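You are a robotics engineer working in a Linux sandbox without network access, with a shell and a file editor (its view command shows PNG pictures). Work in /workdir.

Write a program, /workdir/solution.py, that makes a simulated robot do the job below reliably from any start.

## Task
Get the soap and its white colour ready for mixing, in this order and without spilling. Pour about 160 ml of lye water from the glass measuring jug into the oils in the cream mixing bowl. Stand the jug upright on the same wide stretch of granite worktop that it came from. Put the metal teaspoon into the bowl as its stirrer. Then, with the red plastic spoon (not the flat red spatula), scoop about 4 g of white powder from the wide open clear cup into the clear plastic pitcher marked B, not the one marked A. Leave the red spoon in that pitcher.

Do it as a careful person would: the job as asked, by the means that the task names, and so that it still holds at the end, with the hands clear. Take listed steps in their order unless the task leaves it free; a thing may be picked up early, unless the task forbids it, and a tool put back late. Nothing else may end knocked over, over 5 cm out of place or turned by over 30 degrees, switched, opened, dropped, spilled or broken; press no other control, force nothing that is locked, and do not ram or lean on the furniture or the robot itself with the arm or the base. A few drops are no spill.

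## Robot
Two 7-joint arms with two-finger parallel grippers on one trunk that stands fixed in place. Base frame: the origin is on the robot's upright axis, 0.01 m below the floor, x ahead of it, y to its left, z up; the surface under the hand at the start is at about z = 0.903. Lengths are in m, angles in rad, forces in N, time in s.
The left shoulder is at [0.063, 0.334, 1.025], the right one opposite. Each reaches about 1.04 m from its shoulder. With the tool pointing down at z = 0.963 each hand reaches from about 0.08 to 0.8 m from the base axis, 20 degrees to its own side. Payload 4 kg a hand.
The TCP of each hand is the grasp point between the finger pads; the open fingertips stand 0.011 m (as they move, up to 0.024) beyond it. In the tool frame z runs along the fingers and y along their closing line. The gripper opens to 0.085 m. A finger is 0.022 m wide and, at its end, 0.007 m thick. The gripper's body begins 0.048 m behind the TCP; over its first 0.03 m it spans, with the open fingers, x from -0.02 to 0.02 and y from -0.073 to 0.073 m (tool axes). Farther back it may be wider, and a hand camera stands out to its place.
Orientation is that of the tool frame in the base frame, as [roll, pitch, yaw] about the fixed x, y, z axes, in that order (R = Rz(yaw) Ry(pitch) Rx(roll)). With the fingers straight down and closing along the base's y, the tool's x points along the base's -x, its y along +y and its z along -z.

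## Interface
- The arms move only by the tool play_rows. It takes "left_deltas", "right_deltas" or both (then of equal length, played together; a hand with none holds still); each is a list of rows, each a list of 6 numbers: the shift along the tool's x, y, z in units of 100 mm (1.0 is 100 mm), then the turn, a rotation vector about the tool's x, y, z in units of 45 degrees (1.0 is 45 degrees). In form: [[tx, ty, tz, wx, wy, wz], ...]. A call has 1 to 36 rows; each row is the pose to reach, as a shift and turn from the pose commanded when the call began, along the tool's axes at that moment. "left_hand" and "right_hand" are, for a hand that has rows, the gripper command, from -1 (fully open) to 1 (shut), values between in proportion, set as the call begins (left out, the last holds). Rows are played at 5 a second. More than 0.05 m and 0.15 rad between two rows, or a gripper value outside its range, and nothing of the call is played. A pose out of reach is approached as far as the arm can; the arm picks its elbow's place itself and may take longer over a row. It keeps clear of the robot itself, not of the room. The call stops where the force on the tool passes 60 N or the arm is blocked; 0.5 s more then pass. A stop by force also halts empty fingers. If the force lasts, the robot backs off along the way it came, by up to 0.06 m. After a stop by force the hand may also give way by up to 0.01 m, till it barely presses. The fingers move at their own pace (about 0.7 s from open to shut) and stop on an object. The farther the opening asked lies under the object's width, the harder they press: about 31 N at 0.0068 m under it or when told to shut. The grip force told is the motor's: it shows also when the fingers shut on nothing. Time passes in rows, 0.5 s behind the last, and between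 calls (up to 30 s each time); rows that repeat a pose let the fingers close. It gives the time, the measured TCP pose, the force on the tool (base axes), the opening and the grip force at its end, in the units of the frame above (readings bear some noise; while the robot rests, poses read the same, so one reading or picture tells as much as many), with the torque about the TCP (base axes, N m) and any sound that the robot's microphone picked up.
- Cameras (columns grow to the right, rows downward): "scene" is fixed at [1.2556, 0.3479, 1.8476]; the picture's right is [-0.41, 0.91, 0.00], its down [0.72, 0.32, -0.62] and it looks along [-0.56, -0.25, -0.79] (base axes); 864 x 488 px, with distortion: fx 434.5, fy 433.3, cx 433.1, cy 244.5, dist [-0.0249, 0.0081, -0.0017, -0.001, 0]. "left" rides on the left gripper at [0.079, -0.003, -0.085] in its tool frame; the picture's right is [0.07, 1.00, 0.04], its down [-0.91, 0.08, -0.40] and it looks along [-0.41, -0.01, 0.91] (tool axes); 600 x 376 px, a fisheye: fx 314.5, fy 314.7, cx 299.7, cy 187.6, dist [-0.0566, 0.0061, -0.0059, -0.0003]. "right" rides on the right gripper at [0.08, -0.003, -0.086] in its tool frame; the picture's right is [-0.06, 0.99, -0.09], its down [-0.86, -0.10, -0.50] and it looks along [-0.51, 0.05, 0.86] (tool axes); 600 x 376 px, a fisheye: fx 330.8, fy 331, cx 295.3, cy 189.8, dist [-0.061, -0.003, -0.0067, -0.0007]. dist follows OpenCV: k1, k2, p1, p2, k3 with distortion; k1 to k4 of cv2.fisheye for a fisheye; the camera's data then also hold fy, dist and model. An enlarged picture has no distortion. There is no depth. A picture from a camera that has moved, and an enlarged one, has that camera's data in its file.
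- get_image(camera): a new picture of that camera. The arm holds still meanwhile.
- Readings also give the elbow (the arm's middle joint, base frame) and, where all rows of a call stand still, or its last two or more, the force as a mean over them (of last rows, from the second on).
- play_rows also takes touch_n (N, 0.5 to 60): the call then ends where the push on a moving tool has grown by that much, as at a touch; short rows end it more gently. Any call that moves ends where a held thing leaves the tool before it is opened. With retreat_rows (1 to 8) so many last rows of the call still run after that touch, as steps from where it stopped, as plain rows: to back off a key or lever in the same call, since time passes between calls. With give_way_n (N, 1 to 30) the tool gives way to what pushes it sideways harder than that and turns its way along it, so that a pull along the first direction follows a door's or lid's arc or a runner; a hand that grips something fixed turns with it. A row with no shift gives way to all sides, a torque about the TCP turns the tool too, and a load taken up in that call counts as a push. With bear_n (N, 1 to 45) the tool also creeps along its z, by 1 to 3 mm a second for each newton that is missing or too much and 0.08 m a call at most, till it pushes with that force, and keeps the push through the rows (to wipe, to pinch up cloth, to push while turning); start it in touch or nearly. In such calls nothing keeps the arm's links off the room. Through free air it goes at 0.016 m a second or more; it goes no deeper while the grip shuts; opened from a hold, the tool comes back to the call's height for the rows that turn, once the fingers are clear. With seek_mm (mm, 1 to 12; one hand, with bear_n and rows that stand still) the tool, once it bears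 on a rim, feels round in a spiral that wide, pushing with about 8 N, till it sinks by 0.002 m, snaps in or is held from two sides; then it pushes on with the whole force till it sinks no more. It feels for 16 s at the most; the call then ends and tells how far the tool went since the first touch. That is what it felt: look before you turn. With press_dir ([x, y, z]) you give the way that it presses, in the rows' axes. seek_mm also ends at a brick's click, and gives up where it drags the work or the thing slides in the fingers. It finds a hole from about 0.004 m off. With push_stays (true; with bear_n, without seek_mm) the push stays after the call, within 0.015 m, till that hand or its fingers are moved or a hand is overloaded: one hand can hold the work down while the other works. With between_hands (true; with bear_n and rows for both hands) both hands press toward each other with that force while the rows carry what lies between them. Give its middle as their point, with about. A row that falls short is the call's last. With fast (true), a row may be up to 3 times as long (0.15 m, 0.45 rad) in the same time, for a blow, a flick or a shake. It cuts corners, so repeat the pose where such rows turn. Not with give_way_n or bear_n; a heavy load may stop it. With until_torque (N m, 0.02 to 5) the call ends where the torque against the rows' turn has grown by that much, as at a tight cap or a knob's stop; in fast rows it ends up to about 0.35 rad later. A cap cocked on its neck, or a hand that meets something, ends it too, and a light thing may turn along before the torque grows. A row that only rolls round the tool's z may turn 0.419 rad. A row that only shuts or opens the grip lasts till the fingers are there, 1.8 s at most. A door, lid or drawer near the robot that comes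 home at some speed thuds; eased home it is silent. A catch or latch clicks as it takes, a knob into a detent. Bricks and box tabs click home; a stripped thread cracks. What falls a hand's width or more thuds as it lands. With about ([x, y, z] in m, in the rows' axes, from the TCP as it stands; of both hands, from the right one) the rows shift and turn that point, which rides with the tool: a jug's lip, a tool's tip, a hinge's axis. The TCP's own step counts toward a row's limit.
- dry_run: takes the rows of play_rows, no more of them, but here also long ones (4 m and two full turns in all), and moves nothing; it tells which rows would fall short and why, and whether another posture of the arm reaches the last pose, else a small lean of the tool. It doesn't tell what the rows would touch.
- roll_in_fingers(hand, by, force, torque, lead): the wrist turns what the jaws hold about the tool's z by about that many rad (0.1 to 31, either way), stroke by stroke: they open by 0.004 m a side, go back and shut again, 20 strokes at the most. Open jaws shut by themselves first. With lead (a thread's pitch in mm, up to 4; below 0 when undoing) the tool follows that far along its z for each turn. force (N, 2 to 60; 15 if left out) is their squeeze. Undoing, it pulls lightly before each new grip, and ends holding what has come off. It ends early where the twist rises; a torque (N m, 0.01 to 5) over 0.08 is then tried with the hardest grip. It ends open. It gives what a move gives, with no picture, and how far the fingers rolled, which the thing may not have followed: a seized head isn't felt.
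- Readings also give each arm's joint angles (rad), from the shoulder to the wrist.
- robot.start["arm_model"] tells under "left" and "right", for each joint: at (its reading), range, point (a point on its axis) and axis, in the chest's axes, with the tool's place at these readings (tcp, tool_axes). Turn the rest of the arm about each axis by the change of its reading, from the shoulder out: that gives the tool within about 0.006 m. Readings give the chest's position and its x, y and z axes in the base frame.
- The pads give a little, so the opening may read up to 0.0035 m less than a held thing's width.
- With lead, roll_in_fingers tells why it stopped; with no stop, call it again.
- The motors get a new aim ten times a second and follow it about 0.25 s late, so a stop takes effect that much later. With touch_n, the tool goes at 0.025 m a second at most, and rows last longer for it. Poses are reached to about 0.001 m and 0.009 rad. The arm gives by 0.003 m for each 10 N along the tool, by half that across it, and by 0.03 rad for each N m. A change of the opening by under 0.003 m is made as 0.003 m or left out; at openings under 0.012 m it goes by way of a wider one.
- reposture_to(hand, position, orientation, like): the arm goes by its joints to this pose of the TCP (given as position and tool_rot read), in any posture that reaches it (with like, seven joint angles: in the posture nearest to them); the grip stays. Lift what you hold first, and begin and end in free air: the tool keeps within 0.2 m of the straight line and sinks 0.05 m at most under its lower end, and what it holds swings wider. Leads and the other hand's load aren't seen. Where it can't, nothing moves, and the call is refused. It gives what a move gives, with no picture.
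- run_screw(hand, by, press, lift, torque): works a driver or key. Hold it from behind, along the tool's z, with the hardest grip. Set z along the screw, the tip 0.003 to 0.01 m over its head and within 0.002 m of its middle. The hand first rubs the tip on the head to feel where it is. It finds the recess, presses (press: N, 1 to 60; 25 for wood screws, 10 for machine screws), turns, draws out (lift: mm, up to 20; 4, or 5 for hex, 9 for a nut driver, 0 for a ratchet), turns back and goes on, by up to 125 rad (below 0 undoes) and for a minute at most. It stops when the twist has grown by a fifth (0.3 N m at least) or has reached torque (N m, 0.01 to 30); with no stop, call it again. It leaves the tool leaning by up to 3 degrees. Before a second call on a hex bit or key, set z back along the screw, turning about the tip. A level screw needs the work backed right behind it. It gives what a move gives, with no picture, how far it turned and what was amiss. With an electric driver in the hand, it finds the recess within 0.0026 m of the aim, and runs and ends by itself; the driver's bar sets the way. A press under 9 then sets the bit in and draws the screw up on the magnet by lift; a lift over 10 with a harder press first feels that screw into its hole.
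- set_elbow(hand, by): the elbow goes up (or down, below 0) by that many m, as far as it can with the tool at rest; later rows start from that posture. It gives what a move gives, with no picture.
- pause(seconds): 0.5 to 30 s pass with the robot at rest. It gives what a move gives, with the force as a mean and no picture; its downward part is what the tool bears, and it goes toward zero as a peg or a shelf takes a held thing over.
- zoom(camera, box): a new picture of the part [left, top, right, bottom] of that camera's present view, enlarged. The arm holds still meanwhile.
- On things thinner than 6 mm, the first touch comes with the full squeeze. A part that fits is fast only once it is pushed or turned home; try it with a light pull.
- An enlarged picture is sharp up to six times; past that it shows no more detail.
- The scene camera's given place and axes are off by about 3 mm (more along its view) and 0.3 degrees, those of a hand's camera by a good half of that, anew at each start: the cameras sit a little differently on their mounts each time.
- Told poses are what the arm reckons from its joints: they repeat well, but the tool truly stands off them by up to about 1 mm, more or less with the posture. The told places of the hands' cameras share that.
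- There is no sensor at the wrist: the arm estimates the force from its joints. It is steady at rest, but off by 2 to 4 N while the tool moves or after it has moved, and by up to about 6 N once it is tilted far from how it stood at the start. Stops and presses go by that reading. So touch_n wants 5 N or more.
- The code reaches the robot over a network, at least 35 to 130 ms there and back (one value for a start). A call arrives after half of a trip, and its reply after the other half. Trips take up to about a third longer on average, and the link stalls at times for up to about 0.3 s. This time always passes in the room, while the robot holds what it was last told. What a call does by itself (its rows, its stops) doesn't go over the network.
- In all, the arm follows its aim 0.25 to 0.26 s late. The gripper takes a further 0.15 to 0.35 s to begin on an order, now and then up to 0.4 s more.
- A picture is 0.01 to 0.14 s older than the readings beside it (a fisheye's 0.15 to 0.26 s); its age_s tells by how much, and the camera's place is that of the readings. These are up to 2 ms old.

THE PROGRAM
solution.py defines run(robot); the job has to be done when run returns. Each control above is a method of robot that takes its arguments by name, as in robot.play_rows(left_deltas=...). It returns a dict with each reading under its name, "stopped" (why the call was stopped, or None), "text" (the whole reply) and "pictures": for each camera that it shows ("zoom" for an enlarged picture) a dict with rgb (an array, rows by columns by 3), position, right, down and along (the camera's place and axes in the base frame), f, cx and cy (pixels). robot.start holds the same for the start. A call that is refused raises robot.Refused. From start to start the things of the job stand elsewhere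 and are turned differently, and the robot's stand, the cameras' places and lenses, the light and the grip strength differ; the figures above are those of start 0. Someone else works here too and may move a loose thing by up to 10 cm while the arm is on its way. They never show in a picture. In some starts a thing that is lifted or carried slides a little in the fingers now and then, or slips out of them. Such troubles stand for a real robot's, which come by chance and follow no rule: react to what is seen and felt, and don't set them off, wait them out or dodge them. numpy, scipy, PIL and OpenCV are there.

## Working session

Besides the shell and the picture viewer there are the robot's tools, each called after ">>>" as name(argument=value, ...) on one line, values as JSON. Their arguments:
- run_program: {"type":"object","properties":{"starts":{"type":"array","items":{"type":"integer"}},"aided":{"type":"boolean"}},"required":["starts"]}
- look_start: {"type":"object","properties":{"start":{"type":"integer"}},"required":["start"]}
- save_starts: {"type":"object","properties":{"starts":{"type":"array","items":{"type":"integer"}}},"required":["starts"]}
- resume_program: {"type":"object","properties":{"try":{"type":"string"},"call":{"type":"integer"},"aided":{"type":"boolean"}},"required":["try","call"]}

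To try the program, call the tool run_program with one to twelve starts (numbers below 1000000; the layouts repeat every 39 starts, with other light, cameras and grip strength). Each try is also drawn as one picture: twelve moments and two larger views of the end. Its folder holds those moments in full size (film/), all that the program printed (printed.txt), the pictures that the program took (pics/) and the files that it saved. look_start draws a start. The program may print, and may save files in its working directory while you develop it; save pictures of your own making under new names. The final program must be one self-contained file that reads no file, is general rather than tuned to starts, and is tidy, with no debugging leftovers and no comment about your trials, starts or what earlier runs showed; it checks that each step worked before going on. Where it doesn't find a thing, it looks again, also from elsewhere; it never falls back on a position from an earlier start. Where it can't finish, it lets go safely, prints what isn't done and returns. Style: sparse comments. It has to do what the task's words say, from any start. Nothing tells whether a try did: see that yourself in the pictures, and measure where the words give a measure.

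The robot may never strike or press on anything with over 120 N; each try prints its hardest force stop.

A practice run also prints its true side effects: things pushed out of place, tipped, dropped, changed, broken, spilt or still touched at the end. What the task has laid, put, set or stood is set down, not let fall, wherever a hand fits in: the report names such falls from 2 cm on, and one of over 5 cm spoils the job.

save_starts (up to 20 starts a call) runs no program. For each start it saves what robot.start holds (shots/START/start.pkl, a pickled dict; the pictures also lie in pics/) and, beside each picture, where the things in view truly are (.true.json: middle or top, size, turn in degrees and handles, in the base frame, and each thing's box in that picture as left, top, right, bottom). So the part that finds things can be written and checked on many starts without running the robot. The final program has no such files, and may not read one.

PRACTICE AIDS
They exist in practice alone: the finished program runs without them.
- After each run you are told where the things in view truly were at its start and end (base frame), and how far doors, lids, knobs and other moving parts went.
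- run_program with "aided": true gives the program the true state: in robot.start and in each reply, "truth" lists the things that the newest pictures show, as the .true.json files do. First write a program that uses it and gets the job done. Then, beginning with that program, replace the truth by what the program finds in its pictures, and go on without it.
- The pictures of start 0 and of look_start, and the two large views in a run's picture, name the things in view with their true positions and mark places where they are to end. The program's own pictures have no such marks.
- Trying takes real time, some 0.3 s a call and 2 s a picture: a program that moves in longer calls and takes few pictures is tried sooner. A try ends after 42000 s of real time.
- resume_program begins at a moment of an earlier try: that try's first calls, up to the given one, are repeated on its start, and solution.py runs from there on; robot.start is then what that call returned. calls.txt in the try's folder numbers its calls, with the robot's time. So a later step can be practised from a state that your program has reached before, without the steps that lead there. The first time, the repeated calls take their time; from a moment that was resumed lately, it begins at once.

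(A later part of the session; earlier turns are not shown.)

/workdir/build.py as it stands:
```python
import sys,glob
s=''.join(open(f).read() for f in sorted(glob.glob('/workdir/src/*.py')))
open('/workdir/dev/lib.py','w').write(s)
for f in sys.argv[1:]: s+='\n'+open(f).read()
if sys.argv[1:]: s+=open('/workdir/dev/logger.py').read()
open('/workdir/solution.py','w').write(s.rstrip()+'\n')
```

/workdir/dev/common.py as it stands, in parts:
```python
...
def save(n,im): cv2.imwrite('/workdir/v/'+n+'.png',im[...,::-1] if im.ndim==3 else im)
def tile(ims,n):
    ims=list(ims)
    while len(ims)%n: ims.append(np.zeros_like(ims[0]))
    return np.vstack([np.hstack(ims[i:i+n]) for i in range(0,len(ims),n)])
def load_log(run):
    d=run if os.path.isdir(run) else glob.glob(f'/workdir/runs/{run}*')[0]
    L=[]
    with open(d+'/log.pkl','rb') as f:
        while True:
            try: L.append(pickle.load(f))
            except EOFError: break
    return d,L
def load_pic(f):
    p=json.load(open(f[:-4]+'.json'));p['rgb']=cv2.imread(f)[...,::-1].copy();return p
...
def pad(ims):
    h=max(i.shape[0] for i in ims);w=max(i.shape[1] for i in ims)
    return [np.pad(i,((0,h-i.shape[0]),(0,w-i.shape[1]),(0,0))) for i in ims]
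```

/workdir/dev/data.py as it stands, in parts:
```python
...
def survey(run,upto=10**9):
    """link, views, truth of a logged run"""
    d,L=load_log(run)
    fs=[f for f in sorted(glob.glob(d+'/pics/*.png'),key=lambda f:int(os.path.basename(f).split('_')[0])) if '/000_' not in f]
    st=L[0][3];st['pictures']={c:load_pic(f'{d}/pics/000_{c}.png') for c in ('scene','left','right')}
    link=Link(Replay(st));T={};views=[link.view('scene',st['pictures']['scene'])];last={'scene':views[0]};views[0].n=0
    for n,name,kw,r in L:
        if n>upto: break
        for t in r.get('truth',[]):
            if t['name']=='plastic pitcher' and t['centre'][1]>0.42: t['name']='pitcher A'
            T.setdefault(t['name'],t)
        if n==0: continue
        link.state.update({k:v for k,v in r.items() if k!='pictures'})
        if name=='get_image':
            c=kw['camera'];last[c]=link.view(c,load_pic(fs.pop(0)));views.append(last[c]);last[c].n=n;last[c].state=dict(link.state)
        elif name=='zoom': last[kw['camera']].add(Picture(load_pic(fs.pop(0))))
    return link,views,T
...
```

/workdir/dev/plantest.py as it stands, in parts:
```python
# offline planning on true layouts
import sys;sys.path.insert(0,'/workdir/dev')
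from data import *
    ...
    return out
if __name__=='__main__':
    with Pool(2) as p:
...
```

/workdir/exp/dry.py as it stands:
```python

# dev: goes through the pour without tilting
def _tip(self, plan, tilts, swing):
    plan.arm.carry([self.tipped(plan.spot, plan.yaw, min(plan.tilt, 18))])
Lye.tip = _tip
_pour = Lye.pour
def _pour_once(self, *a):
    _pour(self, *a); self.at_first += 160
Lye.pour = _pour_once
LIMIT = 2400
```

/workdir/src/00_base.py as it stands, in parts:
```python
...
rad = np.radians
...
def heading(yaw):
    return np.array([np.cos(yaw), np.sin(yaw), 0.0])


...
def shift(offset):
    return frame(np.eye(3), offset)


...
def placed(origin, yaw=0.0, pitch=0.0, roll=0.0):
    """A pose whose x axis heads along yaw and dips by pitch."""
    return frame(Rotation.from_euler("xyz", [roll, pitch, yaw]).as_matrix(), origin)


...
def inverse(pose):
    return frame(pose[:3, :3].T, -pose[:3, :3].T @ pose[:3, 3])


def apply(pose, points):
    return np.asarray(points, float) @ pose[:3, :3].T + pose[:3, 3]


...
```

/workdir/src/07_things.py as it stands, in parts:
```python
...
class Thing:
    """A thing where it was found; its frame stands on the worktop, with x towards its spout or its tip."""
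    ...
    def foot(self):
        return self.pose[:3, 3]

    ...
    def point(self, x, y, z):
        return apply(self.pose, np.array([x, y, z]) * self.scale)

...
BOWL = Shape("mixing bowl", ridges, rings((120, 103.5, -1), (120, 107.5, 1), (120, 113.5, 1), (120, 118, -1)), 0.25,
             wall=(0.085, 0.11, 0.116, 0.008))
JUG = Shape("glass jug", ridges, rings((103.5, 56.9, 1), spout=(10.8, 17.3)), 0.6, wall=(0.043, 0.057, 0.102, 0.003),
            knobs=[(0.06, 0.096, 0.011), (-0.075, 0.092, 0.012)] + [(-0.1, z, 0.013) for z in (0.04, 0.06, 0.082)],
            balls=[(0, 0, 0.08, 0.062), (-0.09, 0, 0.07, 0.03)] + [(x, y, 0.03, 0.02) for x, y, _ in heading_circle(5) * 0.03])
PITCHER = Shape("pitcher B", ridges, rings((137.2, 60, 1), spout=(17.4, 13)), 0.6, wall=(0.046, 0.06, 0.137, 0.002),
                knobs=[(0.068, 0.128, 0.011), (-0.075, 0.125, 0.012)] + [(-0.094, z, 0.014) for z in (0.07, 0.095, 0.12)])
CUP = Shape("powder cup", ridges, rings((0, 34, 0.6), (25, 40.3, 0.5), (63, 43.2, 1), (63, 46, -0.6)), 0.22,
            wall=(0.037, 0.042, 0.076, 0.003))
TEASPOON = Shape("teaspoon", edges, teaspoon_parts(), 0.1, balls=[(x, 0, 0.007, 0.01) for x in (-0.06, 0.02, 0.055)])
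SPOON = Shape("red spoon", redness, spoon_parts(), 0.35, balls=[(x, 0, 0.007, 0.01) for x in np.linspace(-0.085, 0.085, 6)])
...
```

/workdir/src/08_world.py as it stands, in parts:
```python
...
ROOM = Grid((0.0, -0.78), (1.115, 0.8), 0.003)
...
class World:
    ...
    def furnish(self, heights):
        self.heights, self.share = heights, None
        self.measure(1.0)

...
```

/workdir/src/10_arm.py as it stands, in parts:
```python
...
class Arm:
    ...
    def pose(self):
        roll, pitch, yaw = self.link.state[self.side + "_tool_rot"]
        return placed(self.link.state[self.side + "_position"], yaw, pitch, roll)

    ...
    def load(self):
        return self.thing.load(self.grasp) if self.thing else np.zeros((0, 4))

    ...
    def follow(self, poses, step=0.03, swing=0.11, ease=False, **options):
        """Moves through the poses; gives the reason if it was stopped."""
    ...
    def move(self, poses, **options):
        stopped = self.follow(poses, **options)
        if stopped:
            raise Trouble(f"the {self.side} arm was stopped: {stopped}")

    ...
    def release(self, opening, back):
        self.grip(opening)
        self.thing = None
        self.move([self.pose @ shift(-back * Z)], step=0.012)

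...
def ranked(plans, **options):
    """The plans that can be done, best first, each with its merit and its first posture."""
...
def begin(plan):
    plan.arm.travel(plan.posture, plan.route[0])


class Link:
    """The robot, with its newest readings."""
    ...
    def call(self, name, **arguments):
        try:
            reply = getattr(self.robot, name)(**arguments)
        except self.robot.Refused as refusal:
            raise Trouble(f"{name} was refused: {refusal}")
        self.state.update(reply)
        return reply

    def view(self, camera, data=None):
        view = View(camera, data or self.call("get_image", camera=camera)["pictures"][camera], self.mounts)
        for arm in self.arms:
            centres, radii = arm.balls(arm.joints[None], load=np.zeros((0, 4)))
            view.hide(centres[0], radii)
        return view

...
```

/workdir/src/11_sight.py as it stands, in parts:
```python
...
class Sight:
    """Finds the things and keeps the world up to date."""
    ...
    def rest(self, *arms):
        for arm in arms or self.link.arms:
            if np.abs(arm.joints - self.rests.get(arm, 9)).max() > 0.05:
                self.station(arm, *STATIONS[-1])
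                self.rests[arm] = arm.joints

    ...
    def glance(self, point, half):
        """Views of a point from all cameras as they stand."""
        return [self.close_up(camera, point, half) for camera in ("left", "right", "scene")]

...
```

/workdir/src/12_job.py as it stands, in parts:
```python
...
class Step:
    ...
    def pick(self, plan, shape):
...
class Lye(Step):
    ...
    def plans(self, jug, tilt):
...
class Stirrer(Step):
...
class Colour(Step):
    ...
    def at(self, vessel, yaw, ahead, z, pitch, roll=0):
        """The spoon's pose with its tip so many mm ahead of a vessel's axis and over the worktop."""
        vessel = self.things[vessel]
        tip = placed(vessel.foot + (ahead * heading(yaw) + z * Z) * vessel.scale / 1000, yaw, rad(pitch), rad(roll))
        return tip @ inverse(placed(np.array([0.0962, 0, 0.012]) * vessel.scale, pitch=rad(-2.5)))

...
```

>>> run_program(starts=[41,39])

```text
start 41: the program ran to its end; ended at 922 s after 618 calls; force stops 1, the hardest at 60 N; side effects: spoon is still touched; teaspoon was let fall 4 cm into its place; picture: runs/022_start41/film.png
truly, at the start (base frame, m): glass measuring jug middle [0.456, -0.493, 0.945], turned -114.0 degrees; mixing bowl middle [0.577, -0.078, 0.953], turned -94.0 degrees; teaspoon middle [0.29, 0.168, 0.899], turned -64.0 degrees; plastic spoon middle [0.257, -0.152, 0.895], turned 100.0 degrees; clear powder cup middle [0.37, -0.184, 0.931], turned -96.0 degrees; plastic pitcher middle [0.553, 0.126, 0.961], turned 10.0 degrees
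truly, at the end (base frame, m): glass measuring jug middle [0.459, -0.491, 0.945], turned -116.0 degrees; mixing bowl middle [0.577, -0.078, 0.953], turned -94.0 degrees; granite worktop top [0.618, -0.172, 0.892], turned 176.0 degrees; plastic spoon middle [0.249, 0.368, 1.257], turned -156.0 degrees; clear powder cup middle [0.37, -0.184, 0.931], turned -96.0 degrees; plastic pitcher middle [0.553, 0.126, 0.961], turned 10.0 degrees
truly, parts that move: top tool chest drawer slides from 0 (shut) to 468 (open) mm: 0 at the start, 0 to 0 on the way, 0 at the end
real 1312 s | Not done: scoop 4 g of white powder into pitcher B and leave the red spoon in it.

start 39: the program ran to its end; ended at 673 s after 479 calls; force stops 0; side effects: spoon is still touched; teaspoon was let fall 4 cm into its place; picture: runs/022_start39/film.png
truly, at the start (base frame, m): glass measuring jug middle [0.349, -0.441, 0.955], turned 67.0 degrees; mixing bowl middle [0.566, -0.107, 0.963], turned 175.0 degrees; teaspoon middle [0.468, 0.085, 0.91], turned -15.0 degrees; plastic spoon middle [0.189, -0.402, 0.906], turned 87.0 degrees; clear powder cup middle [0.301, 0.07, 0.941], turned -117.0 degrees; plastic pitcher middle [0.639, 0.156, 0.971], turned -163.0 degrees
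truly, at the end (base frame, m): glass measuring jug middle [0.35, -0.441, 0.955], turned 69.0 degrees; mixing bowl middle [0.566, -0.107, 0.963], turned 175.0 degrees; granite worktop top [0.596, -0.139, 0.903], turned 175.0 degrees; plastic spoon middle [0.222, -0.362, 1.238], turned -26.0 degrees; clear powder cup middle [0.301, 0.07, 0.941], turned -117.0 degrees; plastic pitcher middle [0.639, 0.156, 0.971], turned -163.0 degrees
truly, parts that move: top tool chest drawer slides from 0 (shut) to 466 (open) mm: 0 at the start, 0 to 0 on the way, 0 at the end; second tool chest drawer slides from 0 (shut) to 466 (open) mm: 0 at the start, 0 to 0 on the way, 0 at the end
real 1035 s | Not done: scoop 4 g of white powder into pitcher B and leave the red spoon in it.
```

```bash
cd /workdir && cut -c1-170 runs/022_start41/out.txt | head -70; echo; cut -c1-170 runs/022_start39/out.txt | head -60
```

```text
  #69 t66 search 13 views: pitcher B 0.5638 0.1274 0.8919 yaw 10.2 s 1.003 score 1.73 next [] (2.0s)
  #69 t66 search 13 views: glass jug 0.4451 -0.5175 0.8919 yaw -114.1 s 1.003 score 1.27 next [] (2.0s)
  #69 t66 search 13 views: powder cup 0.3700 -0.1849 0.8919 yaw -0.0 s 1.003 score 0.46 next ['0.25'] (2.4s)
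  #69 t66 search 13 views: red spoon 0.2576 -0.1535 0.8919 yaw 99.9 s 1.003 score 0.73 next [] (2.5s)
  #69 t66 search 13 views: teaspoon 0.2908 0.1655 0.8919 yaw -63.2 s 1.003 score 0.29 next ['0.18', '0.14'] (3.7s)
  #81 t104 search 4 views: teaspoon 0.2909 0.1655 0.8919 yaw -63.3 s 1.003 score 0.36 next ['0.15', '0.13'] (0.3s)
  #81 t104 survey top 0.8919 (22.8s)
  #96 t121 search 4 views: glass jug 0.4454 -0.5164 0.8919 yaw -114.7 s 1.003 score 1.36 next [] (0.2s)
  #96 t121 lye_in 292 (0.0s)
  #109 t136 search 4 views: mixing bowl 0.5774 -0.0784 0.8919 yaw -0.0 s 1.003 score 0.59 next [] (0.2s)
  #111 t141 choose pour from the jug: merit 0.95 share 1.0 right (4.3s)
  #119 t154 search 3 views: glass jug 0.4453 -0.5161 0.8919 yaw -108.8 s 1.003 score 0.72 next [] (0.1s)
  #121 t159 take right opening 0.0044 z 0.0878 (0.0s)
  #127 t163 in_hand glass jug score 0.61 d [ 4.5 -2.  -0.1] mm w [-1.1 -2.2 -0.2] deg (0.2s)
  #133 t170 in_hand glass jug score 0.69 d [-4.3  1.3 -0.2] mm w [ 0.4  1.7 -0.9] deg (0.2s)
  #133 t170 search 3 views: no mixing bowl (0.1s)
  #140 t179 in_hand glass jug score 0.60 d [ 3.2 -1.8  0.8] mm w [-0.9 -1.3  0.7] deg (0.2s)
   [stopped] 142 play_rows stopped in row 21 (right hand): the force on the tool changed by as much as was asked; the commanded pose now lies on the row's line, as far al
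Trouble: the mixing bowl seems to have been moved.
  #158 t206 search 4 views: glass jug 0.4472 -0.5156 0.8919 yaw -114.1 s 1.003 score 1.35 next [] (0.2s)
  #158 t206 lye_in 292 (0.0s)
  #171 t221 search 4 views: mixing bowl 0.5777 -0.0784 0.8919 yaw -0.0 s 1.003 score 0.58 next [] (0.2s)
  #173 t226 choose pour from the jug: merit 0.95 share 1.0 right (4.3s)
  #181 t238 search 3 views: glass jug 0.4467 -0.5163 0.8919 yaw -109.8 s 1.003 score 0.78 next [] (0.1s)
  #183 t243 take right opening 0.0044 z 0.0880 (0.0s)
  #189 t247 in_hand glass jug score 0.55 d [ 3.4 -1.8 -0.4] mm w [-1.  -1.7  0.2] deg (0.2s)
  #195 t255 in_hand glass jug score 0.67 d [-3.6  0.2  0.2] mm w [-0.1  1.7  0.4] deg (0.2s)
  #195 t255 search 3 views: mixing bowl 0.5776 -0.0786 0.8919 yaw -0.0 s 1.003 score 0.26 next [] (0.1s)
  #207 t271 in_hand glass jug score 0.57 d [2.4 0.8 0.3] mm w [ 0.3 -0.8  1.6] deg (0.2s)
   [stopped] 209 play_rows stopped in row 21 (right hand): the force on the tool changed by as much as was asked; the commanded pose now lies on the row's line, as far al
  #225 t298 search 4 views: glass jug 0.4483 -0.5143 0.8919 yaw -116.4 s 1.003 score 1.36 next [] (0.2s)
  #225 t298 lye_in 292 (0.0s)
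Poured about 160 ml.
  #238 t313 search 4 views: mixing bowl 0.5777 -0.0784 0.8919 yaw -0.0 s 1.003 score 0.58 next [] (0.2s)
  #252 t334 search 4 views: teaspoon 0.2910 0.1656 0.8919 yaw -63.3 s 1.003 score 0.35 next ['0.15', '0.13'] (0.4s)
  #255 t342 choose take the teaspoon: merit 0.62 share 1.0 left (0.3s)
  #265 t355 search 3 views: teaspoon 0.2898 0.1698 0.8919 yaw -61.5 s 1.003 score 0.14 next ['0.13', '0.11'] (0.2s)
   [stopped] 267 play_rows stopped in row 10 (left hand): the force on the tool changed by as much as was asked; the commanded pose now lies on the row's line, as far alo
   [stopped] 269 play_rows stopped in row 2 (left hand): the force on the tool passed its limit at 60 N (the readings are from after the stop); the commanded pose is now 
Trouble: the teaspoon is not in the left hand.
  #285 t386 search 4 views: mixing bowl 0.5775 -0.0784 0.8919 yaw -0.0 s 1.003 score 0.58 next [] (0.2s)
  #300 t409 search 4 views: teaspoon 0.2953 0.1667 0.8919 yaw -60.7 s 1.003 score 0.34 next ['0.15', '0.14'] (0.4s)
  #303 t417 choose take the teaspoon: merit 0.63 share 1.0 left (0.3s)
  #313 t430 search 3 views: teaspoon 0.2052 0.1012 0.8919 yaw 92.5 s 1.003 score 0.13 next ['0.11', '0.11'] (0.2s)
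Trouble: the teaspoon seems to have been moved.
  #327 t451 search 4 views: mixing bowl 0.5776 -0.0785 0.8919 yaw -0.0 s 1.003 score 0.59 next [] (0.2s)
  #342 t475 search 4 views: teaspoon 0.2953 0.1670 0.8919 yaw -60.9 s 1.003 score 0.32 next ['0.15', '0.14'] (0.4s)
  #345 t482 choose take the teaspoon: merit 0.63 share 1.0 left (0.3s)
  #355 t495 search 3 views: teaspoon 0.2963 0.1677 0.8919 yaw -60.4 s 1.003 score 0.13 next ['0.12', '0.12'] (0.2s)
   [stopped] 357 play_rows stopped in row 10 (left hand): the force on the tool changed by as much as was asked; the commanded pose now lies on the row's line, as far alo
  #359 t503 take left opening 0.0027 z 0.0314 (0.0s)
  #360 t506 choose put the teaspoon into the bowl: merit 0.93 share 1.0 left (0.0s)
  #368 t515 search 3 views: mixing bowl 0.5773 -0.0784 0.8919 yaw -0.0 s 1.003 score 0.57 next [] (0.1s)
  #401 t557 search 4 views: powder cup 0.3704 -0.1844 0.8919 yaw -0.0 s 1.003 score 0.54 next [] (0.1s)
  #416 t573 search 4 views: pitcher B 0.5641 0.1270 0.8919 yaw 9.8 s 1.003 score 1.65 next [] (0.2s)
  #433 t599 search 4 views: red spoon 0.2575 -0.1536 0.8919 yaw 100.0 s 1.003 score 0.83 next [] (0.3s)
  #434 t602 choose take the red spoon: merit 0.53 share 1.0  (2.8s)
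  #443 t614 search 3 views: red spoon 0.2571 -0.1536 0.8919 yaw 99.9 s 1.003 score 0.73 next [] (0.1s)
   [stopped] 445 play_rows stopped in row 12 (left hand): the force on the tool changed by as much as was asked; the commanded pose now lies on the row's line, as far alo
  #447 t623 take left opening 0.0080 z 0.0262 (0.0s)
  #448 t625 choose scoop: merit 0.54 share 1.0 right (0.7s)
  #448 t625 choose offer the red spoon: merit 0.91 share 1.0 left (0.1s)
Trouble: there is no way to take over the red spoon.
  #467 t656 search 4 views: powder cup 0.3703 -0.1844 0.8919 yaw -0.0 s 1.003 score 0.55 next [] (0.1s)
  #481 t677 search 4 views: pitcher B 0.5645 0.1273 0.8919 yaw 10.2 s 1.003 score 1.66 next [] (0.2s)
  #483 t683 choose scoop: merit 0.57 share 1.0 right (1.7s)
  #483 t683 choose offer the red spoon: merit 0.91 share 1.0 left (0.1s)
Trouble: there is no way to take over the red spoon.
  #500 t714 search 4 views: powder cup 0.3703 -0.1844 0.8919 yaw -0.0 s 1.003 score 0.55 next [] (0.2s)
  #514 t734 search 4 views: pitcher B 0.5646 0.1274 0.8919 yaw 10.3 s 1.003 score 1.54 next [] (0.2s)

  #66 t64 search 13 views: pitcher B 0.6287 0.1530 0.9033 yaw -162.7 s 0.999 score 1.62 next [] (1.8s)
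  #66 t64 search 13 views: glass jug 0.3587 -0.4175 0.9033 yaw 67.5 s 0.999 score 1.30 next [] (1.9s)
  #66 t64 search 13 views: powder cup 0.3013 0.0698 0.9033 yaw -0.0 s 0.999 score 0.42 next [] (2.2s)
  #66 t64 search 13 views: red spoon 0.1899 -0.4024 0.9033 yaw 87.4 s 0.999 score 0.64 next [] (2.4s)
  #66 t64 search 13 views: teaspoon 0.4672 0.0847 0.9033 yaw -14.7 s 0.999 score 0.34 next ['0.16', '0.14'] (3.7s)
  #78 t93 search 4 views: teaspoon 0.4688 0.0844 0.9033 yaw -14.3 s 0.999 score 0.41 next ['0.15', '0.13'] (0.3s)
  #78 t93 survey top 0.9033 (22.1s)
  #94 t113 search 4 views: glass jug 0.3593 -0.4176 0.9033 yaw 67.0 s 0.999 score 1.41 next [] (0.2s)
  #94 t113 lye_in 289 (0.0s)
  #109 t129 search 4 views: mixing bowl 0.5662 -0.1074 0.9033 yaw -0.0 s 0.999 score 0.53 next [] (0.2s)
  #111 t133 choose pour from the jug: merit 0.81 share 1.0 right (4.0s)
  #119 t146 search 3 views: glass jug 0.3595 -0.4165 0.9033 yaw 69.5 s 0.999 score 0.94 next [] (0.1s)
  #121 t151 take right opening 0.0048 z 0.0881 (0.0s)
  #127 t154 in_hand glass jug score 0.68 d [ 2.2  0.6 -0.1] mm w [ 0.5 -0.5  0.2] deg (0.2s)
  #133 t159 in_hand glass jug score 0.86 d [-2.   0.2 -1.2] mm w [-0.2  0.1 -0.3] deg (0.2s)
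  #133 t159 search 3 views: mixing bowl 0.5663 -0.1074 0.9033 yaw -0.0 s 0.999 score 0.31 next [] (0.1s)
  #145 t173 in_hand glass jug score 0.68 d [ 0.9 -1.3  0.1] mm w [-0.5 -0.4 -0.1] deg (0.2s)
   [stopped] 147 play_rows stopped in row 21 (right hand): the force on the tool changed by as much as was asked; the commanded pose now lies on the row's line, as far al
  #165 t205 search 4 views: glass jug 0.3596 -0.4167 0.9033 yaw 68.6 s 0.999 score 1.42 next [] (0.2s)
  #165 t205 lye_in 290 (0.0s)
Poured about 158 ml.
  #180 t221 search 4 views: mixing bowl 0.5661 -0.1074 0.9033 yaw -0.0 s 0.999 score 0.54 next [] (0.2s)
  #194 t234 search 4 views: teaspoon 0.4670 0.0849 0.9033 yaw -14.9 s 0.999 score 0.40 next ['0.16', '0.13'] (0.4s)
  #196 t240 choose take the teaspoon: merit 0.92 share 1.0 right (0.3s)
  #206 t252 search 3 views: teaspoon 0.4667 0.0841 0.9033 yaw -15.5 s 0.999 score 0.29 next ['0.20', '0.20'] (0.2s)
   [stopped] 208 play_rows stopped in row 13 (right hand): the force on the tool changed by as much as was asked; the commanded pose now lies on the row's line, as far al
  #210 t260 take right opening 0.0085 z 0.0258 (0.0s)
  #211 t262 choose put the teaspoon into the bowl: merit 0.96 share 1.0 right (0.0s)
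  #220 t270 search 3 views: mixing bowl 0.5669 -0.1074 0.9033 yaw -0.0 s 0.999 score 0.47 next [] (0.1s)
  #254 t313 search 4 views: powder cup 0.3014 0.0696 0.9033 yaw -0.0 s 0.999 score 0.53 next [] (0.2s)
  #270 t334 search 4 views: pitcher B 0.6287 0.1530 0.9033 yaw -163.5 s 0.999 score 1.61 next [] (0.2s)
  #286 t356 search 4 views: red spoon 0.1891 -0.4028 0.9033 yaw 87.4 s 0.999 score 0.73 next [] (0.3s)
  #289 t366 choose take the red spoon: merit 0.02 share 1.0  (2.5s)
  #299 t379 search 3 views: red spoon 0.1910 -0.4014 0.9033 yaw 87.7 s 0.999 score 0.68 next [] (0.1s)
   [stopped] 301 play_rows stopped in row 13 (right hand): the force on the tool changed by as much as was asked; the commanded pose now lies on the row's line, as far al
  #303 t387 take right opening 0.0068 z 0.0267 (0.0s)
  #304 t389 choose scoop: merit 0.53 share 1.0 left (1.4s)
  #304 t389 choose offer the red spoon: merit 0.90 share 1.0 right (0.1s)
Trouble: there is no way to take over the red spoon.
  #322 t423 search 4 views: powder cup 0.3018 0.0695 0.9033 yaw -0.0 s 0.999 score 0.51 next [] (0.1s)
  #338 t444 search 4 views: pitcher B 0.6286 0.1529 0.9033 yaw -162.4 s 0.999 score 1.57 next [] (0.2s)
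  #340 t449 choose scoop: merit 0.53 share 1.0 left (1.4s)
  #340 t449 choose offer the red spoon: merit 0.91 share 1.0 right (0.1s)
Trouble: there is no way to take over the red spoon.
  #356 t475 search 4 views: powder cup 0.3017 0.0695 0.9033 yaw -0.0 s 0.999 score 0.50 next [] (0.2s)
  #372 t496 search 4 views: pitcher B 0.6288 0.1531 0.9033 yaw -163.2 s 0.999 score 1.48 next [] (0.2s)
  #374 t501 choose scoop: merit 0.53 share 1.0 left (1.6s)
  #374 t501 choose offer the red spoon: merit 0.91 share 1.0 right (0.1s)
Trouble: there is no way to take over the red spoon.
  #390 t527 search 4 views: powder cup 0.3016 0.0699 0.9033 yaw -0.0 s 0.999 score 0.46 next [] (0.1s)
  #406 t548 search 4 views: pitcher B 0.6286 0.1530 0.9033 yaw -162.6 s 0.999 score 1.59 next [] (0.2s)
  #408 t553 choose scoop: merit 0.53 share 1.0 left (1.4s)
  #408 t553 choose offer the red spoon: merit 0.91 share 1.0 right (0.1s)
Trouble: there is no way to take over the red spoon.
  #424 t580 search 4 views: powder cup 0.3015 0.0696 0.9033 yaw -0.0 s 0.999 score 0.55 next [] (0.2s)
  #440 t601 search 4 views: pitcher B 0.6285 0.1530 0.9033 yaw -162.2 s 0.999 score 1.58 next [] (0.2s)
  #442 t606 choose scoop: merit 0.53 share 1.0 left (1.4s)
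  #442 t606 choose offer the red spoon: merit 0.91 share 1.0 right (0.1s)
Trouble: there is no way to take over the red spoon.
  #458 t632 search 4 views: powder cup 0.3015 0.0696 0.9033 yaw -0.0 s 0.999 score 0.49 next [] (0.1s)
```

View /workdir/runs/022_start41/film.png

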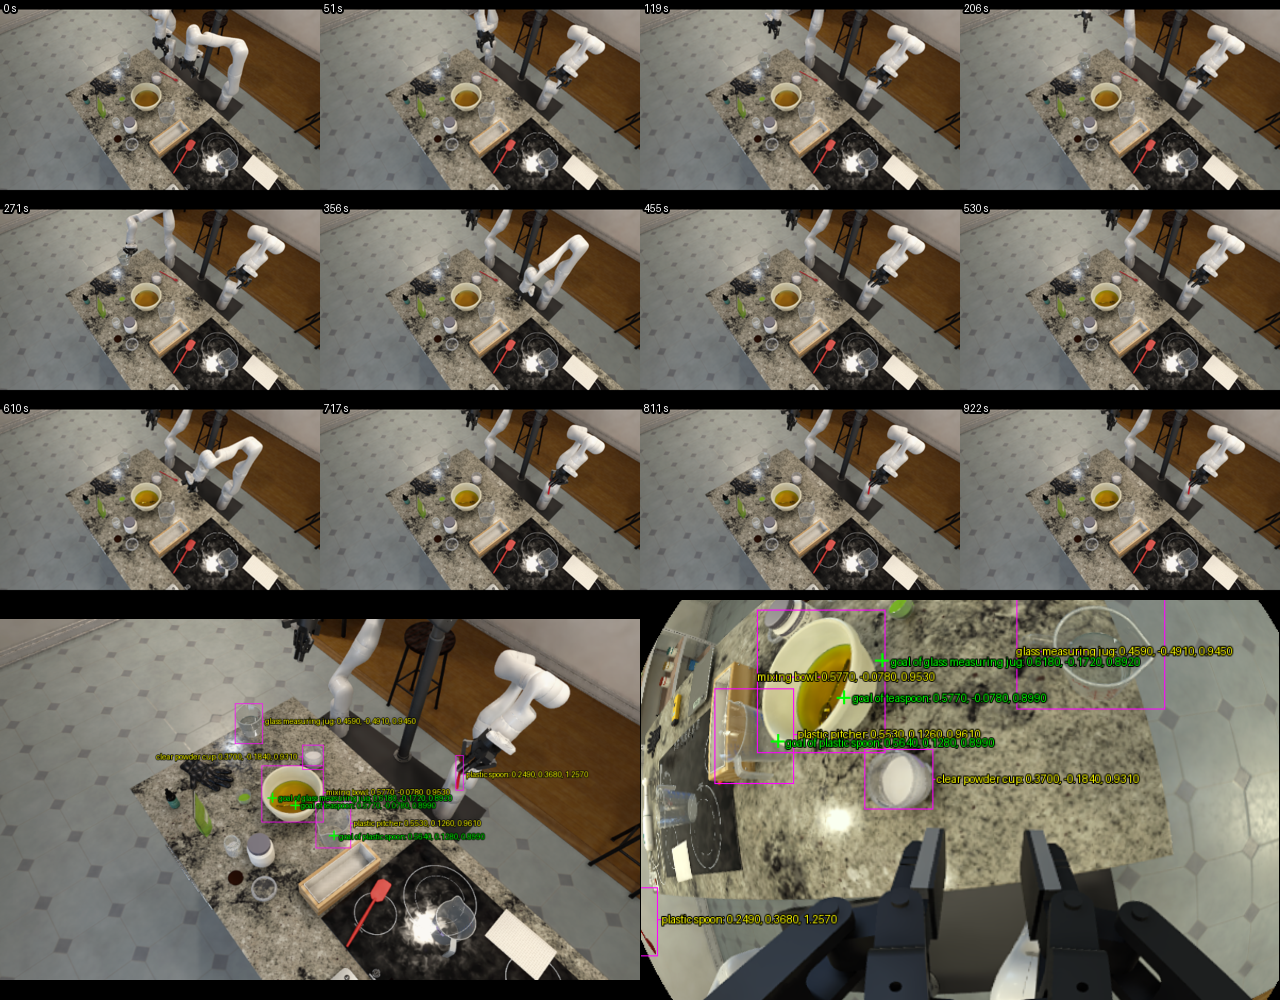

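```bash
cd /workdir && cat > dev/cpics.py <<'EOF'
# pictures by CALL number: cpics.py RUN a:b[,c:d] cols width [pat]
import sys;sys.path.insert(0,'/workdir/dev')
from common import *
def call_pics(run):
    d,L=load_log(run)
    fs=[f for f in sorted(glob.glob(d+'/pics/*.png'),key=lambda f:int(os.path.basename(f).split('_')[0])) if '/000_' not in f]
    return [(n,name,kw['camera'],fs.pop(0)) for n,name,kw,r in L if name in ('get_image','zoom') and fs]
if __name__=='__main__':
    cols=int(sys.argv[3]);w=int(sys.argv[4]);pat=sys.argv[5] if len(sys.argv)>5 else '';ims=[]
    for run,rs in zip(sys.argv[1].split('+'),sys.argv[2].split('+')):
        R=[tuple(map(int,(r.split(':')*2)[:2])) for r in rs.split(',')]
        for n,name,c,f in call_pics(run):
            if any(a<=n<=b for a,b in R) and pat in name+c:
                im=load_pic(f)['rgb'];s=w/max(im.shape[:2]);im=cv2.resize(im,None,fx=s,fy=s,interpolation=cv2.INTER_AREA)
                cv2.putText(im,'%d %s'%(n,c),(3,14),0,0.45,(255,255,0),1);ims.append(im)
    save('a',tile(pad(ims),cols));print(len(ims))
EOF
python3 dev/cpics.py 022_start41 259:265,349:355,372:386 4 330; du -sh runs/022_start41; df -h /workdir | tail -1; sed -n 264,272p runs/022_start41/calls.txt | cut -c1-200
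```

```text
20
165M	runs/022_start41
/dev/vda        252G  2.5G   79G   4% /
264 355.5 s get_image
265 355.6 s zoom
266 357.4 s play_rows
267 359.9 s play_rows
268 360.6 s play_rows
269 361.9 s play_rows
270 364.1 s play_rows
271 365.3 s play_rows
272 369.8 s reposture_to
```

View /workdir/v/a.png

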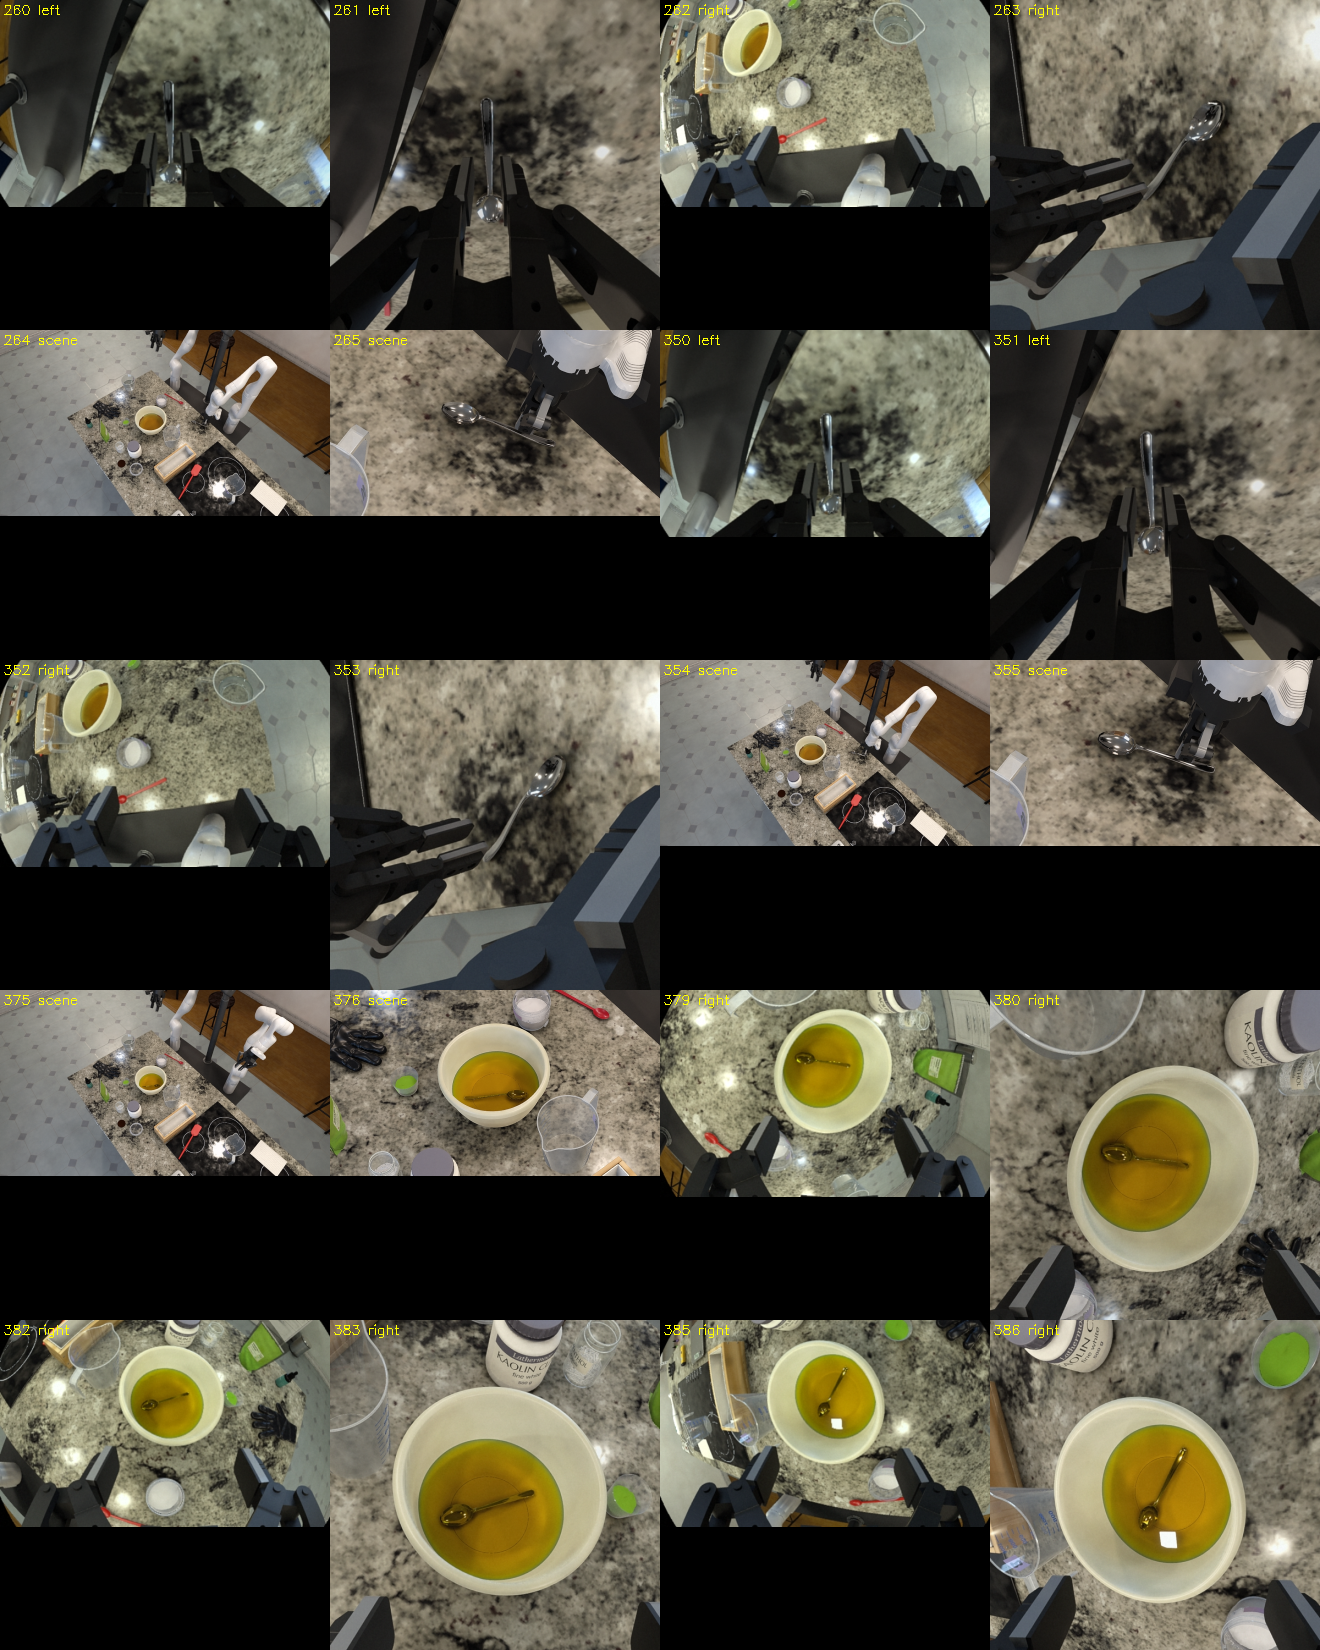

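```bash
cd /workdir && cat > dev/calls.py <<'EOF'
# calls.py RUN a:b[,c:d] : readings after each moving call
import sys;sys.path.insert(0,'/workdir/dev')
from common import *
d,L=load_log(sys.argv[1]);R=[tuple(map(int,(r.split(':')*2)[:2])) for r in sys.argv[2].split(',')]
for n,name,kw,r in L:
    if any(a<=n<=b for a,b in R) and name not in('get_image','zoom'):
        for h in ('left','right'):
            if h+'_deltas' in kw or kw.get('hand')==h or name=='pause':
                print(n,name[:5],h[0],len(kw.get(h+'_deltas',[])),np.round(r[h+'_position'],4),np.round(np.degrees(r[h+'_tool_rot']),1),'F',np.round(r[h+'_ft_force'],1),'op %.4f g %.0f'%(r[h+'_opening'],r[h+'_gripper_force']),(r['stopped'] or '')[:18], r['text'][-int(sys.argv[3]):] if len(sys.argv)>3 else '')
EOF
python3 dev/calls.py 022_start41 259:271,356:372,444:448; python3 dev/calls.py 022_start39 207:225,300:304,146:149
```

```text
259 play_ l 4 [0.2751 0.1959 0.9477] [179.9   8.  116.7] F [1.3 1.5 0.6] op 0.0181 g 0  
266 play_ l 5 [0.2736 0.1986 0.9252] [180.    8.  118.3] F [0.4 2.2 0.6] op 0.0181 g 0  
267 play_ l 15 [0.2741 0.1985 0.9183] [179.9   8.  118.3] F [0.7 1.9 1.4] op 0.0181 g 0 stopped in row 10  
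268 play_ l 1 [0.2737 0.1994 0.9181] [-179.6    8.2  118.9] F [ 0.8  1.  -0.5] op 0.0181 g 0  
269 play_ l 6 [0.2744 0.1988 0.9216] [-179.6    8.2  118.9] F [0.8 2.2 1.9] op 0.0000 g 25 stopped in row 2 ( 
270 play_ l 6 [0.2744 0.1988 0.9209] [-179.7    8.7  118.8] F [-0.3  1.7  0. ] op 0.0279 g 0  
271 play_ l 3 [0.2748 0.1988 0.9516] [-179.8    8.7  118.8] F [ 0.5  3.2 -2. ] op 0.0279 g 0  
356 play_ l 5 [0.2794 0.1967 0.9252] [-180.     8.1  119.5] F [ 0.9  2.  -0.1] op 0.0176 g 0  
357 play_ l 15 [0.2799 0.1966 0.9182] [-180.     8.1  119.5] F [0.6 1.8 0.3] op 0.0176 g 0 stopped in row 10  
358 play_ l 1 [0.2799 0.1969 0.9193] [-179.9    7.6  120. ] F [ 1.8  1.9 -0.1] op 0.0176 g 0  
359 play_ l 6 [0.2805 0.1972 0.9233] [179.9   7.9 120.2] F [ 0.3  4.1 10.7] op 0.0027 g 29  
360 play_ l 10 [0.2787 0.1965 0.9936] [-180.     7.8  119.5] F [ 1.5  2.3 -0.8] op 0.0023 g 29  
361 repos l 0 [ 0.3365 -0.0393  1.3069] [144.1  46.2  69.5] F [ 2.1  1.6 -1.8] op 0.0023 g 30  
362 repos l 0 [ 0.6103 -0.0903  1.1436] [-179.9  -37.7  -20. ] F [ 0.1 -0.3 -1.4] op 0.0023 g 29  
369 play_ l 9 [ 0.6109 -0.0916  1.0117] [-179.9  -37.6  -20. ] F [0.1 1.3 0.7] op 0.0023 g 30  
370 play_ l 9 [ 0.6305 -0.0968  0.9829] [-179.9  -37.6  -20. ] F [1.7 1.4 0.2] op 0.0023 g 29  
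371 play_ l 6 [ 0.6301 -0.0969  0.983 ] [-179.9  -37.6  -20. ] F [ 1.2  1.3 -0.1] op 0.0221 g 0  
372 play_ l 7 [ 0.584  -0.0806  1.047 ] [-180.   -37.7  -20. ] F [ 1.9  1.9 -1.2] op 0.0221 g 0  
444 play_ l 5 [ 0.256  -0.1492  0.9237] [-179.9    0.1  -80. ] F [0.7 1.7 2. ] op 0.0176 g 0  
445 play_ l 15 [ 0.2562 -0.1486  0.9172] [-179.9    0.1  -80. ] F [1.  1.9 0.6] op 0.0176 g 0 stopped in row 12  
446 play_ l 1 [ 0.2563 -0.1488  0.918 ] [-179.9    0.1  -80. ] F [ 0.3  0.4 -0.9] op 0.0176 g 0  
447 play_ l 6 [ 0.2563 -0.1488  0.9181] [-179.8    0.   -80. ] F [ 0.5  0.6 -1. ] op 0.0080 g 35  
448 play_ l 10 [ 0.256  -0.1481  0.9967] [179.8  -0.3 -80.5] F [ 0.8  1.  -1.5] op 0.0080 g 34  
146 play_ r 2 [ 0.3061 -0.4063  1.018 ] [-171.9   -0.8 -102.2] F [-0.5  0.9 -6.7] op 0.0048 g 19  
147 play_ r 25 [ 0.3066 -0.4053  0.9917] [-171.5   -0.8 -102.7] F [-0.9 -0.8 -4.9] op 0.0048 g 19 stopped in row 21  
148 play_ r 6 [ 0.3065 -0.4061  0.992 ] [-172.3   -0.9 -102.7] F [-1.2  0.2  0.3] op 0.0360 g 0  
149 play_ r 6 [ 0.2975 -0.4024  1.0614] [-172.2   -0.9 -102.7] F [-0.6 -0.5 -1.2] op 0.0360 g 0  
207 play_ r 5 [0.4346 0.0927 0.9364] [180.    8.  164.5] F [0.7 0.7 0.5] op 0.0185 g 0  
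208 play_ r 15 [0.4347 0.0927 0.9282] [180.    8.  164.5] F [-0.2  1.1  0.5] op 0.0185 g 0 stopped in row 13  
209 play_ r 1 [0.4348 0.0928 0.9282] [180.    8.  164.5] F [-0.3  1.3  0. ] op 0.0185 g 0  
210 play_ r 6 [0.4347 0.0929 0.9291] [180.    8.  164.5] F [-0.2  1.2 -1.1] op 0.0085 g 20  
211 play_ r 10 [0.435  0.0931 1.0095] [179.9   8.  164.5] F [-0.6  0.8 -0.8] op 0.0085 g 21  
212 repos r 0 [0.4015 0.1194 1.1759] [161.3 -26.6 132.4] F [ 1.1 -1.9  0. ] op 0.0085 g 21  
213 repos r 0 [0.3575 0.1108 1.409 ] [163.3 -64.9 109.7] F [ 0.8 -3.4 -1.4] op 0.0085 g 21  
214 repos r 0 [ 0.572  -0.0719  1.1547] [-180.   -37.8   80. ] F [ 0.3 -1.6 -0.2] op 0.0085 g 21  
221 play_ r 9 [ 0.5722 -0.0739  1.0244] [179.7 -37.5  80.2] F [ 0.8 -1.2 -0.2] op 0.0085 g 21  
222 play_ r 10 [ 0.5764 -0.0529  0.994 ] [-179.7  -37.5   79.8] F [-0.9 -1.4 -0.6] op 0.0085 g 21  
223 play_ r 6 [ 0.5764 -0.0529  0.994 ] [-179.7  -37.5   79.8] F [-0.9 -1.4 -0.3] op 0.0220 g 0  
224 play_ r 7 [ 0.5676 -0.1012  1.0565] [-179.7  -37.5   79.8] F [-0.8 -0.8  0.7] op 0.0220 g 0  
225 repos r 0 [ 0.4477 -0.2677  1.2061] [-170.8  -26.8   33.3] F [-0.1 -0.9  0.9] op 0.0220 g 0  
300 play_ r 5 [ 0.1964 -0.3622  0.9386] [-172.     9.8   89.2] F [ 0.1  1.1 -1.3] op 0.0175 g 0  
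301 play_ r 15 [ 0.1972 -0.3622  0.9298] [-172.1    9.8   89.2] F [-0.2  0.5 -0.6] op 0.0175 g 0 stopped in row 13  
302 play_ r 1 [ 0.1958 -0.3631  0.93  ] [-171.7   10.1   88.7] F [-0.1  1.5 -1. ] op 0.0175 g 0  
303 play_ r 6 [ 0.1958 -0.3631  0.93  ] [-171.7   10.1   88.7] F [-0.1  1.2 -1.5] op 0.0068 g 21  
304 play_ r 10 [ 0.1958 -0.3619  1.0114] [-171.9   10.    89.2] F [ 0.1  0.9 -2.2] op 0.0068 g 20  
```

```bash
cd /workdir
cat > exp/quick.py <<'EOF'

# dev: true places instead of vision (aided runs)
import json as _json, os as _os
_NAMES=((BOWL,'mixing bowl',0),(JUG,'glass measuring jug',0.0254),(PITCHER,'plastic pitcher',0.0108),(CUP,'clear powder cup',0),(TEASPOON,'teaspoon',0),(SPOON,'plastic spoon',0))
def quick(robot):
    sight = Sight(Link(robot)); W = sight.world
    T = {t['name']: t for t in robot.start['truth'] if not (t['name']=='plastic pitcher' and t['centre'][1]>0.42)}
    W.top = T['mixing bowl']['foot_top_z'][0]; s = T['mixing bowl']['size'][0]/0.235
    tp = lambda n, dx=0: placed([*T[n]['centre'][:2], W.top], rad(T[n]['yaw'])) @ shift([dx*s,0,0])
    sight.rest()
    for c in ('scene', 'left', 'right'):
        if any(n not in T for _, n, _ in _NAMES):
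            T.update({t['name']: t for t in sight.link.call('get_image', camera=c)['truth'] if not (t['name']=='plastic pitcher' and t['centre'][1]>0.42)})
    W.things.update({sh: Thing(sh, tp(n, dx), s, 1) for sh, n, dx in _NAMES if n in T})
    H = np.zeros(ROOM.shape, np.float32); H[ROOM.xy[..., 0] > 0.78] = 0.2
    if 'wooden soap mould' in T:
        p = apply(inverse(tp('wooden soap mould')), ROOM.at(W.top)); H[(abs(p[...,0])<0.145)&(abs(p[...,1])<0.06)] = 0.13
    W.furnish(H)
    sight.locate = lambda shape: (W.things[shape], [])
    sight.confirm = lambda shape, views=None: W.things[shape]
    return sight
EOF
cat > exp/t1.py <<'EOF'

def run(robot):
    sight = quick(robot); st = Stirrer(sight); W = sight.world; spoon = W.things[TEASPOON]; bowl = W.things[BOWL]
    mode = {0.29: 0, 0.47: 1}.get(round(spoon.foot[0], 2), 2)
    picks = st.picks(spoon, (-0.01,), 80 if mode == 0 else 68, sight.link.arms)
    plan = picks[0]; arm = plan.arm
    st.pick(plan, TEASPOON)
    pitch = rad((47, 68, 62)[mode]); plans = []
    ahead = (0.1365 * np.cos(pitch) + 0.0095 * np.sin(pitch) - (0.0985, 0.108, 0.104)[mode]) * bowl.scale
    for yaw in rad(np.arange(0, 360, 20)):
        tool = placed(bowl.foot + ahead * heading(yaw) + 0.007 * Z, yaw, pitch) @ shift(np.array([-0.068, 0, -0.0095]) * spoon.scale) @ arm.grasp
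        inwards = 0.02 * heading(yaw)
        plans.append(Plan(arm=arm, load=arm.load[1:2], tool=tool, route=[shift(0.16 * Z + inwards) @ tool, shift(0.03 * Z + inwards) @ tool, shift(inwards) @ tool]))
    plan = ranked(plans, steps=12, opening=0.022, trust=4)[0]
    begin(plan)
    arm.move([plan.route[1], shift(0.01 * Z) @ plan.tool], step=0.015)
    print(arm.follow([shift(-0.012 * Z) @ plan.tool], step=0.001, touch_n=4), 'dz', arm.pose[2, 3] - plan.tool[2, 3])
    sight.glance(bowl.point(0, 0, 0.07), 0.15)
    arm.release(0.018, 0.08)
    sight.rest()
    sight.link.call('pause', seconds=30)
    sight.glance(bowl.point(0, 0, 0.07), 0.15)
    print('mode', mode)
EOF
python3 build.py exp/trace.py exp/quick.py exp/t1.py
```

```text
(no output)
```

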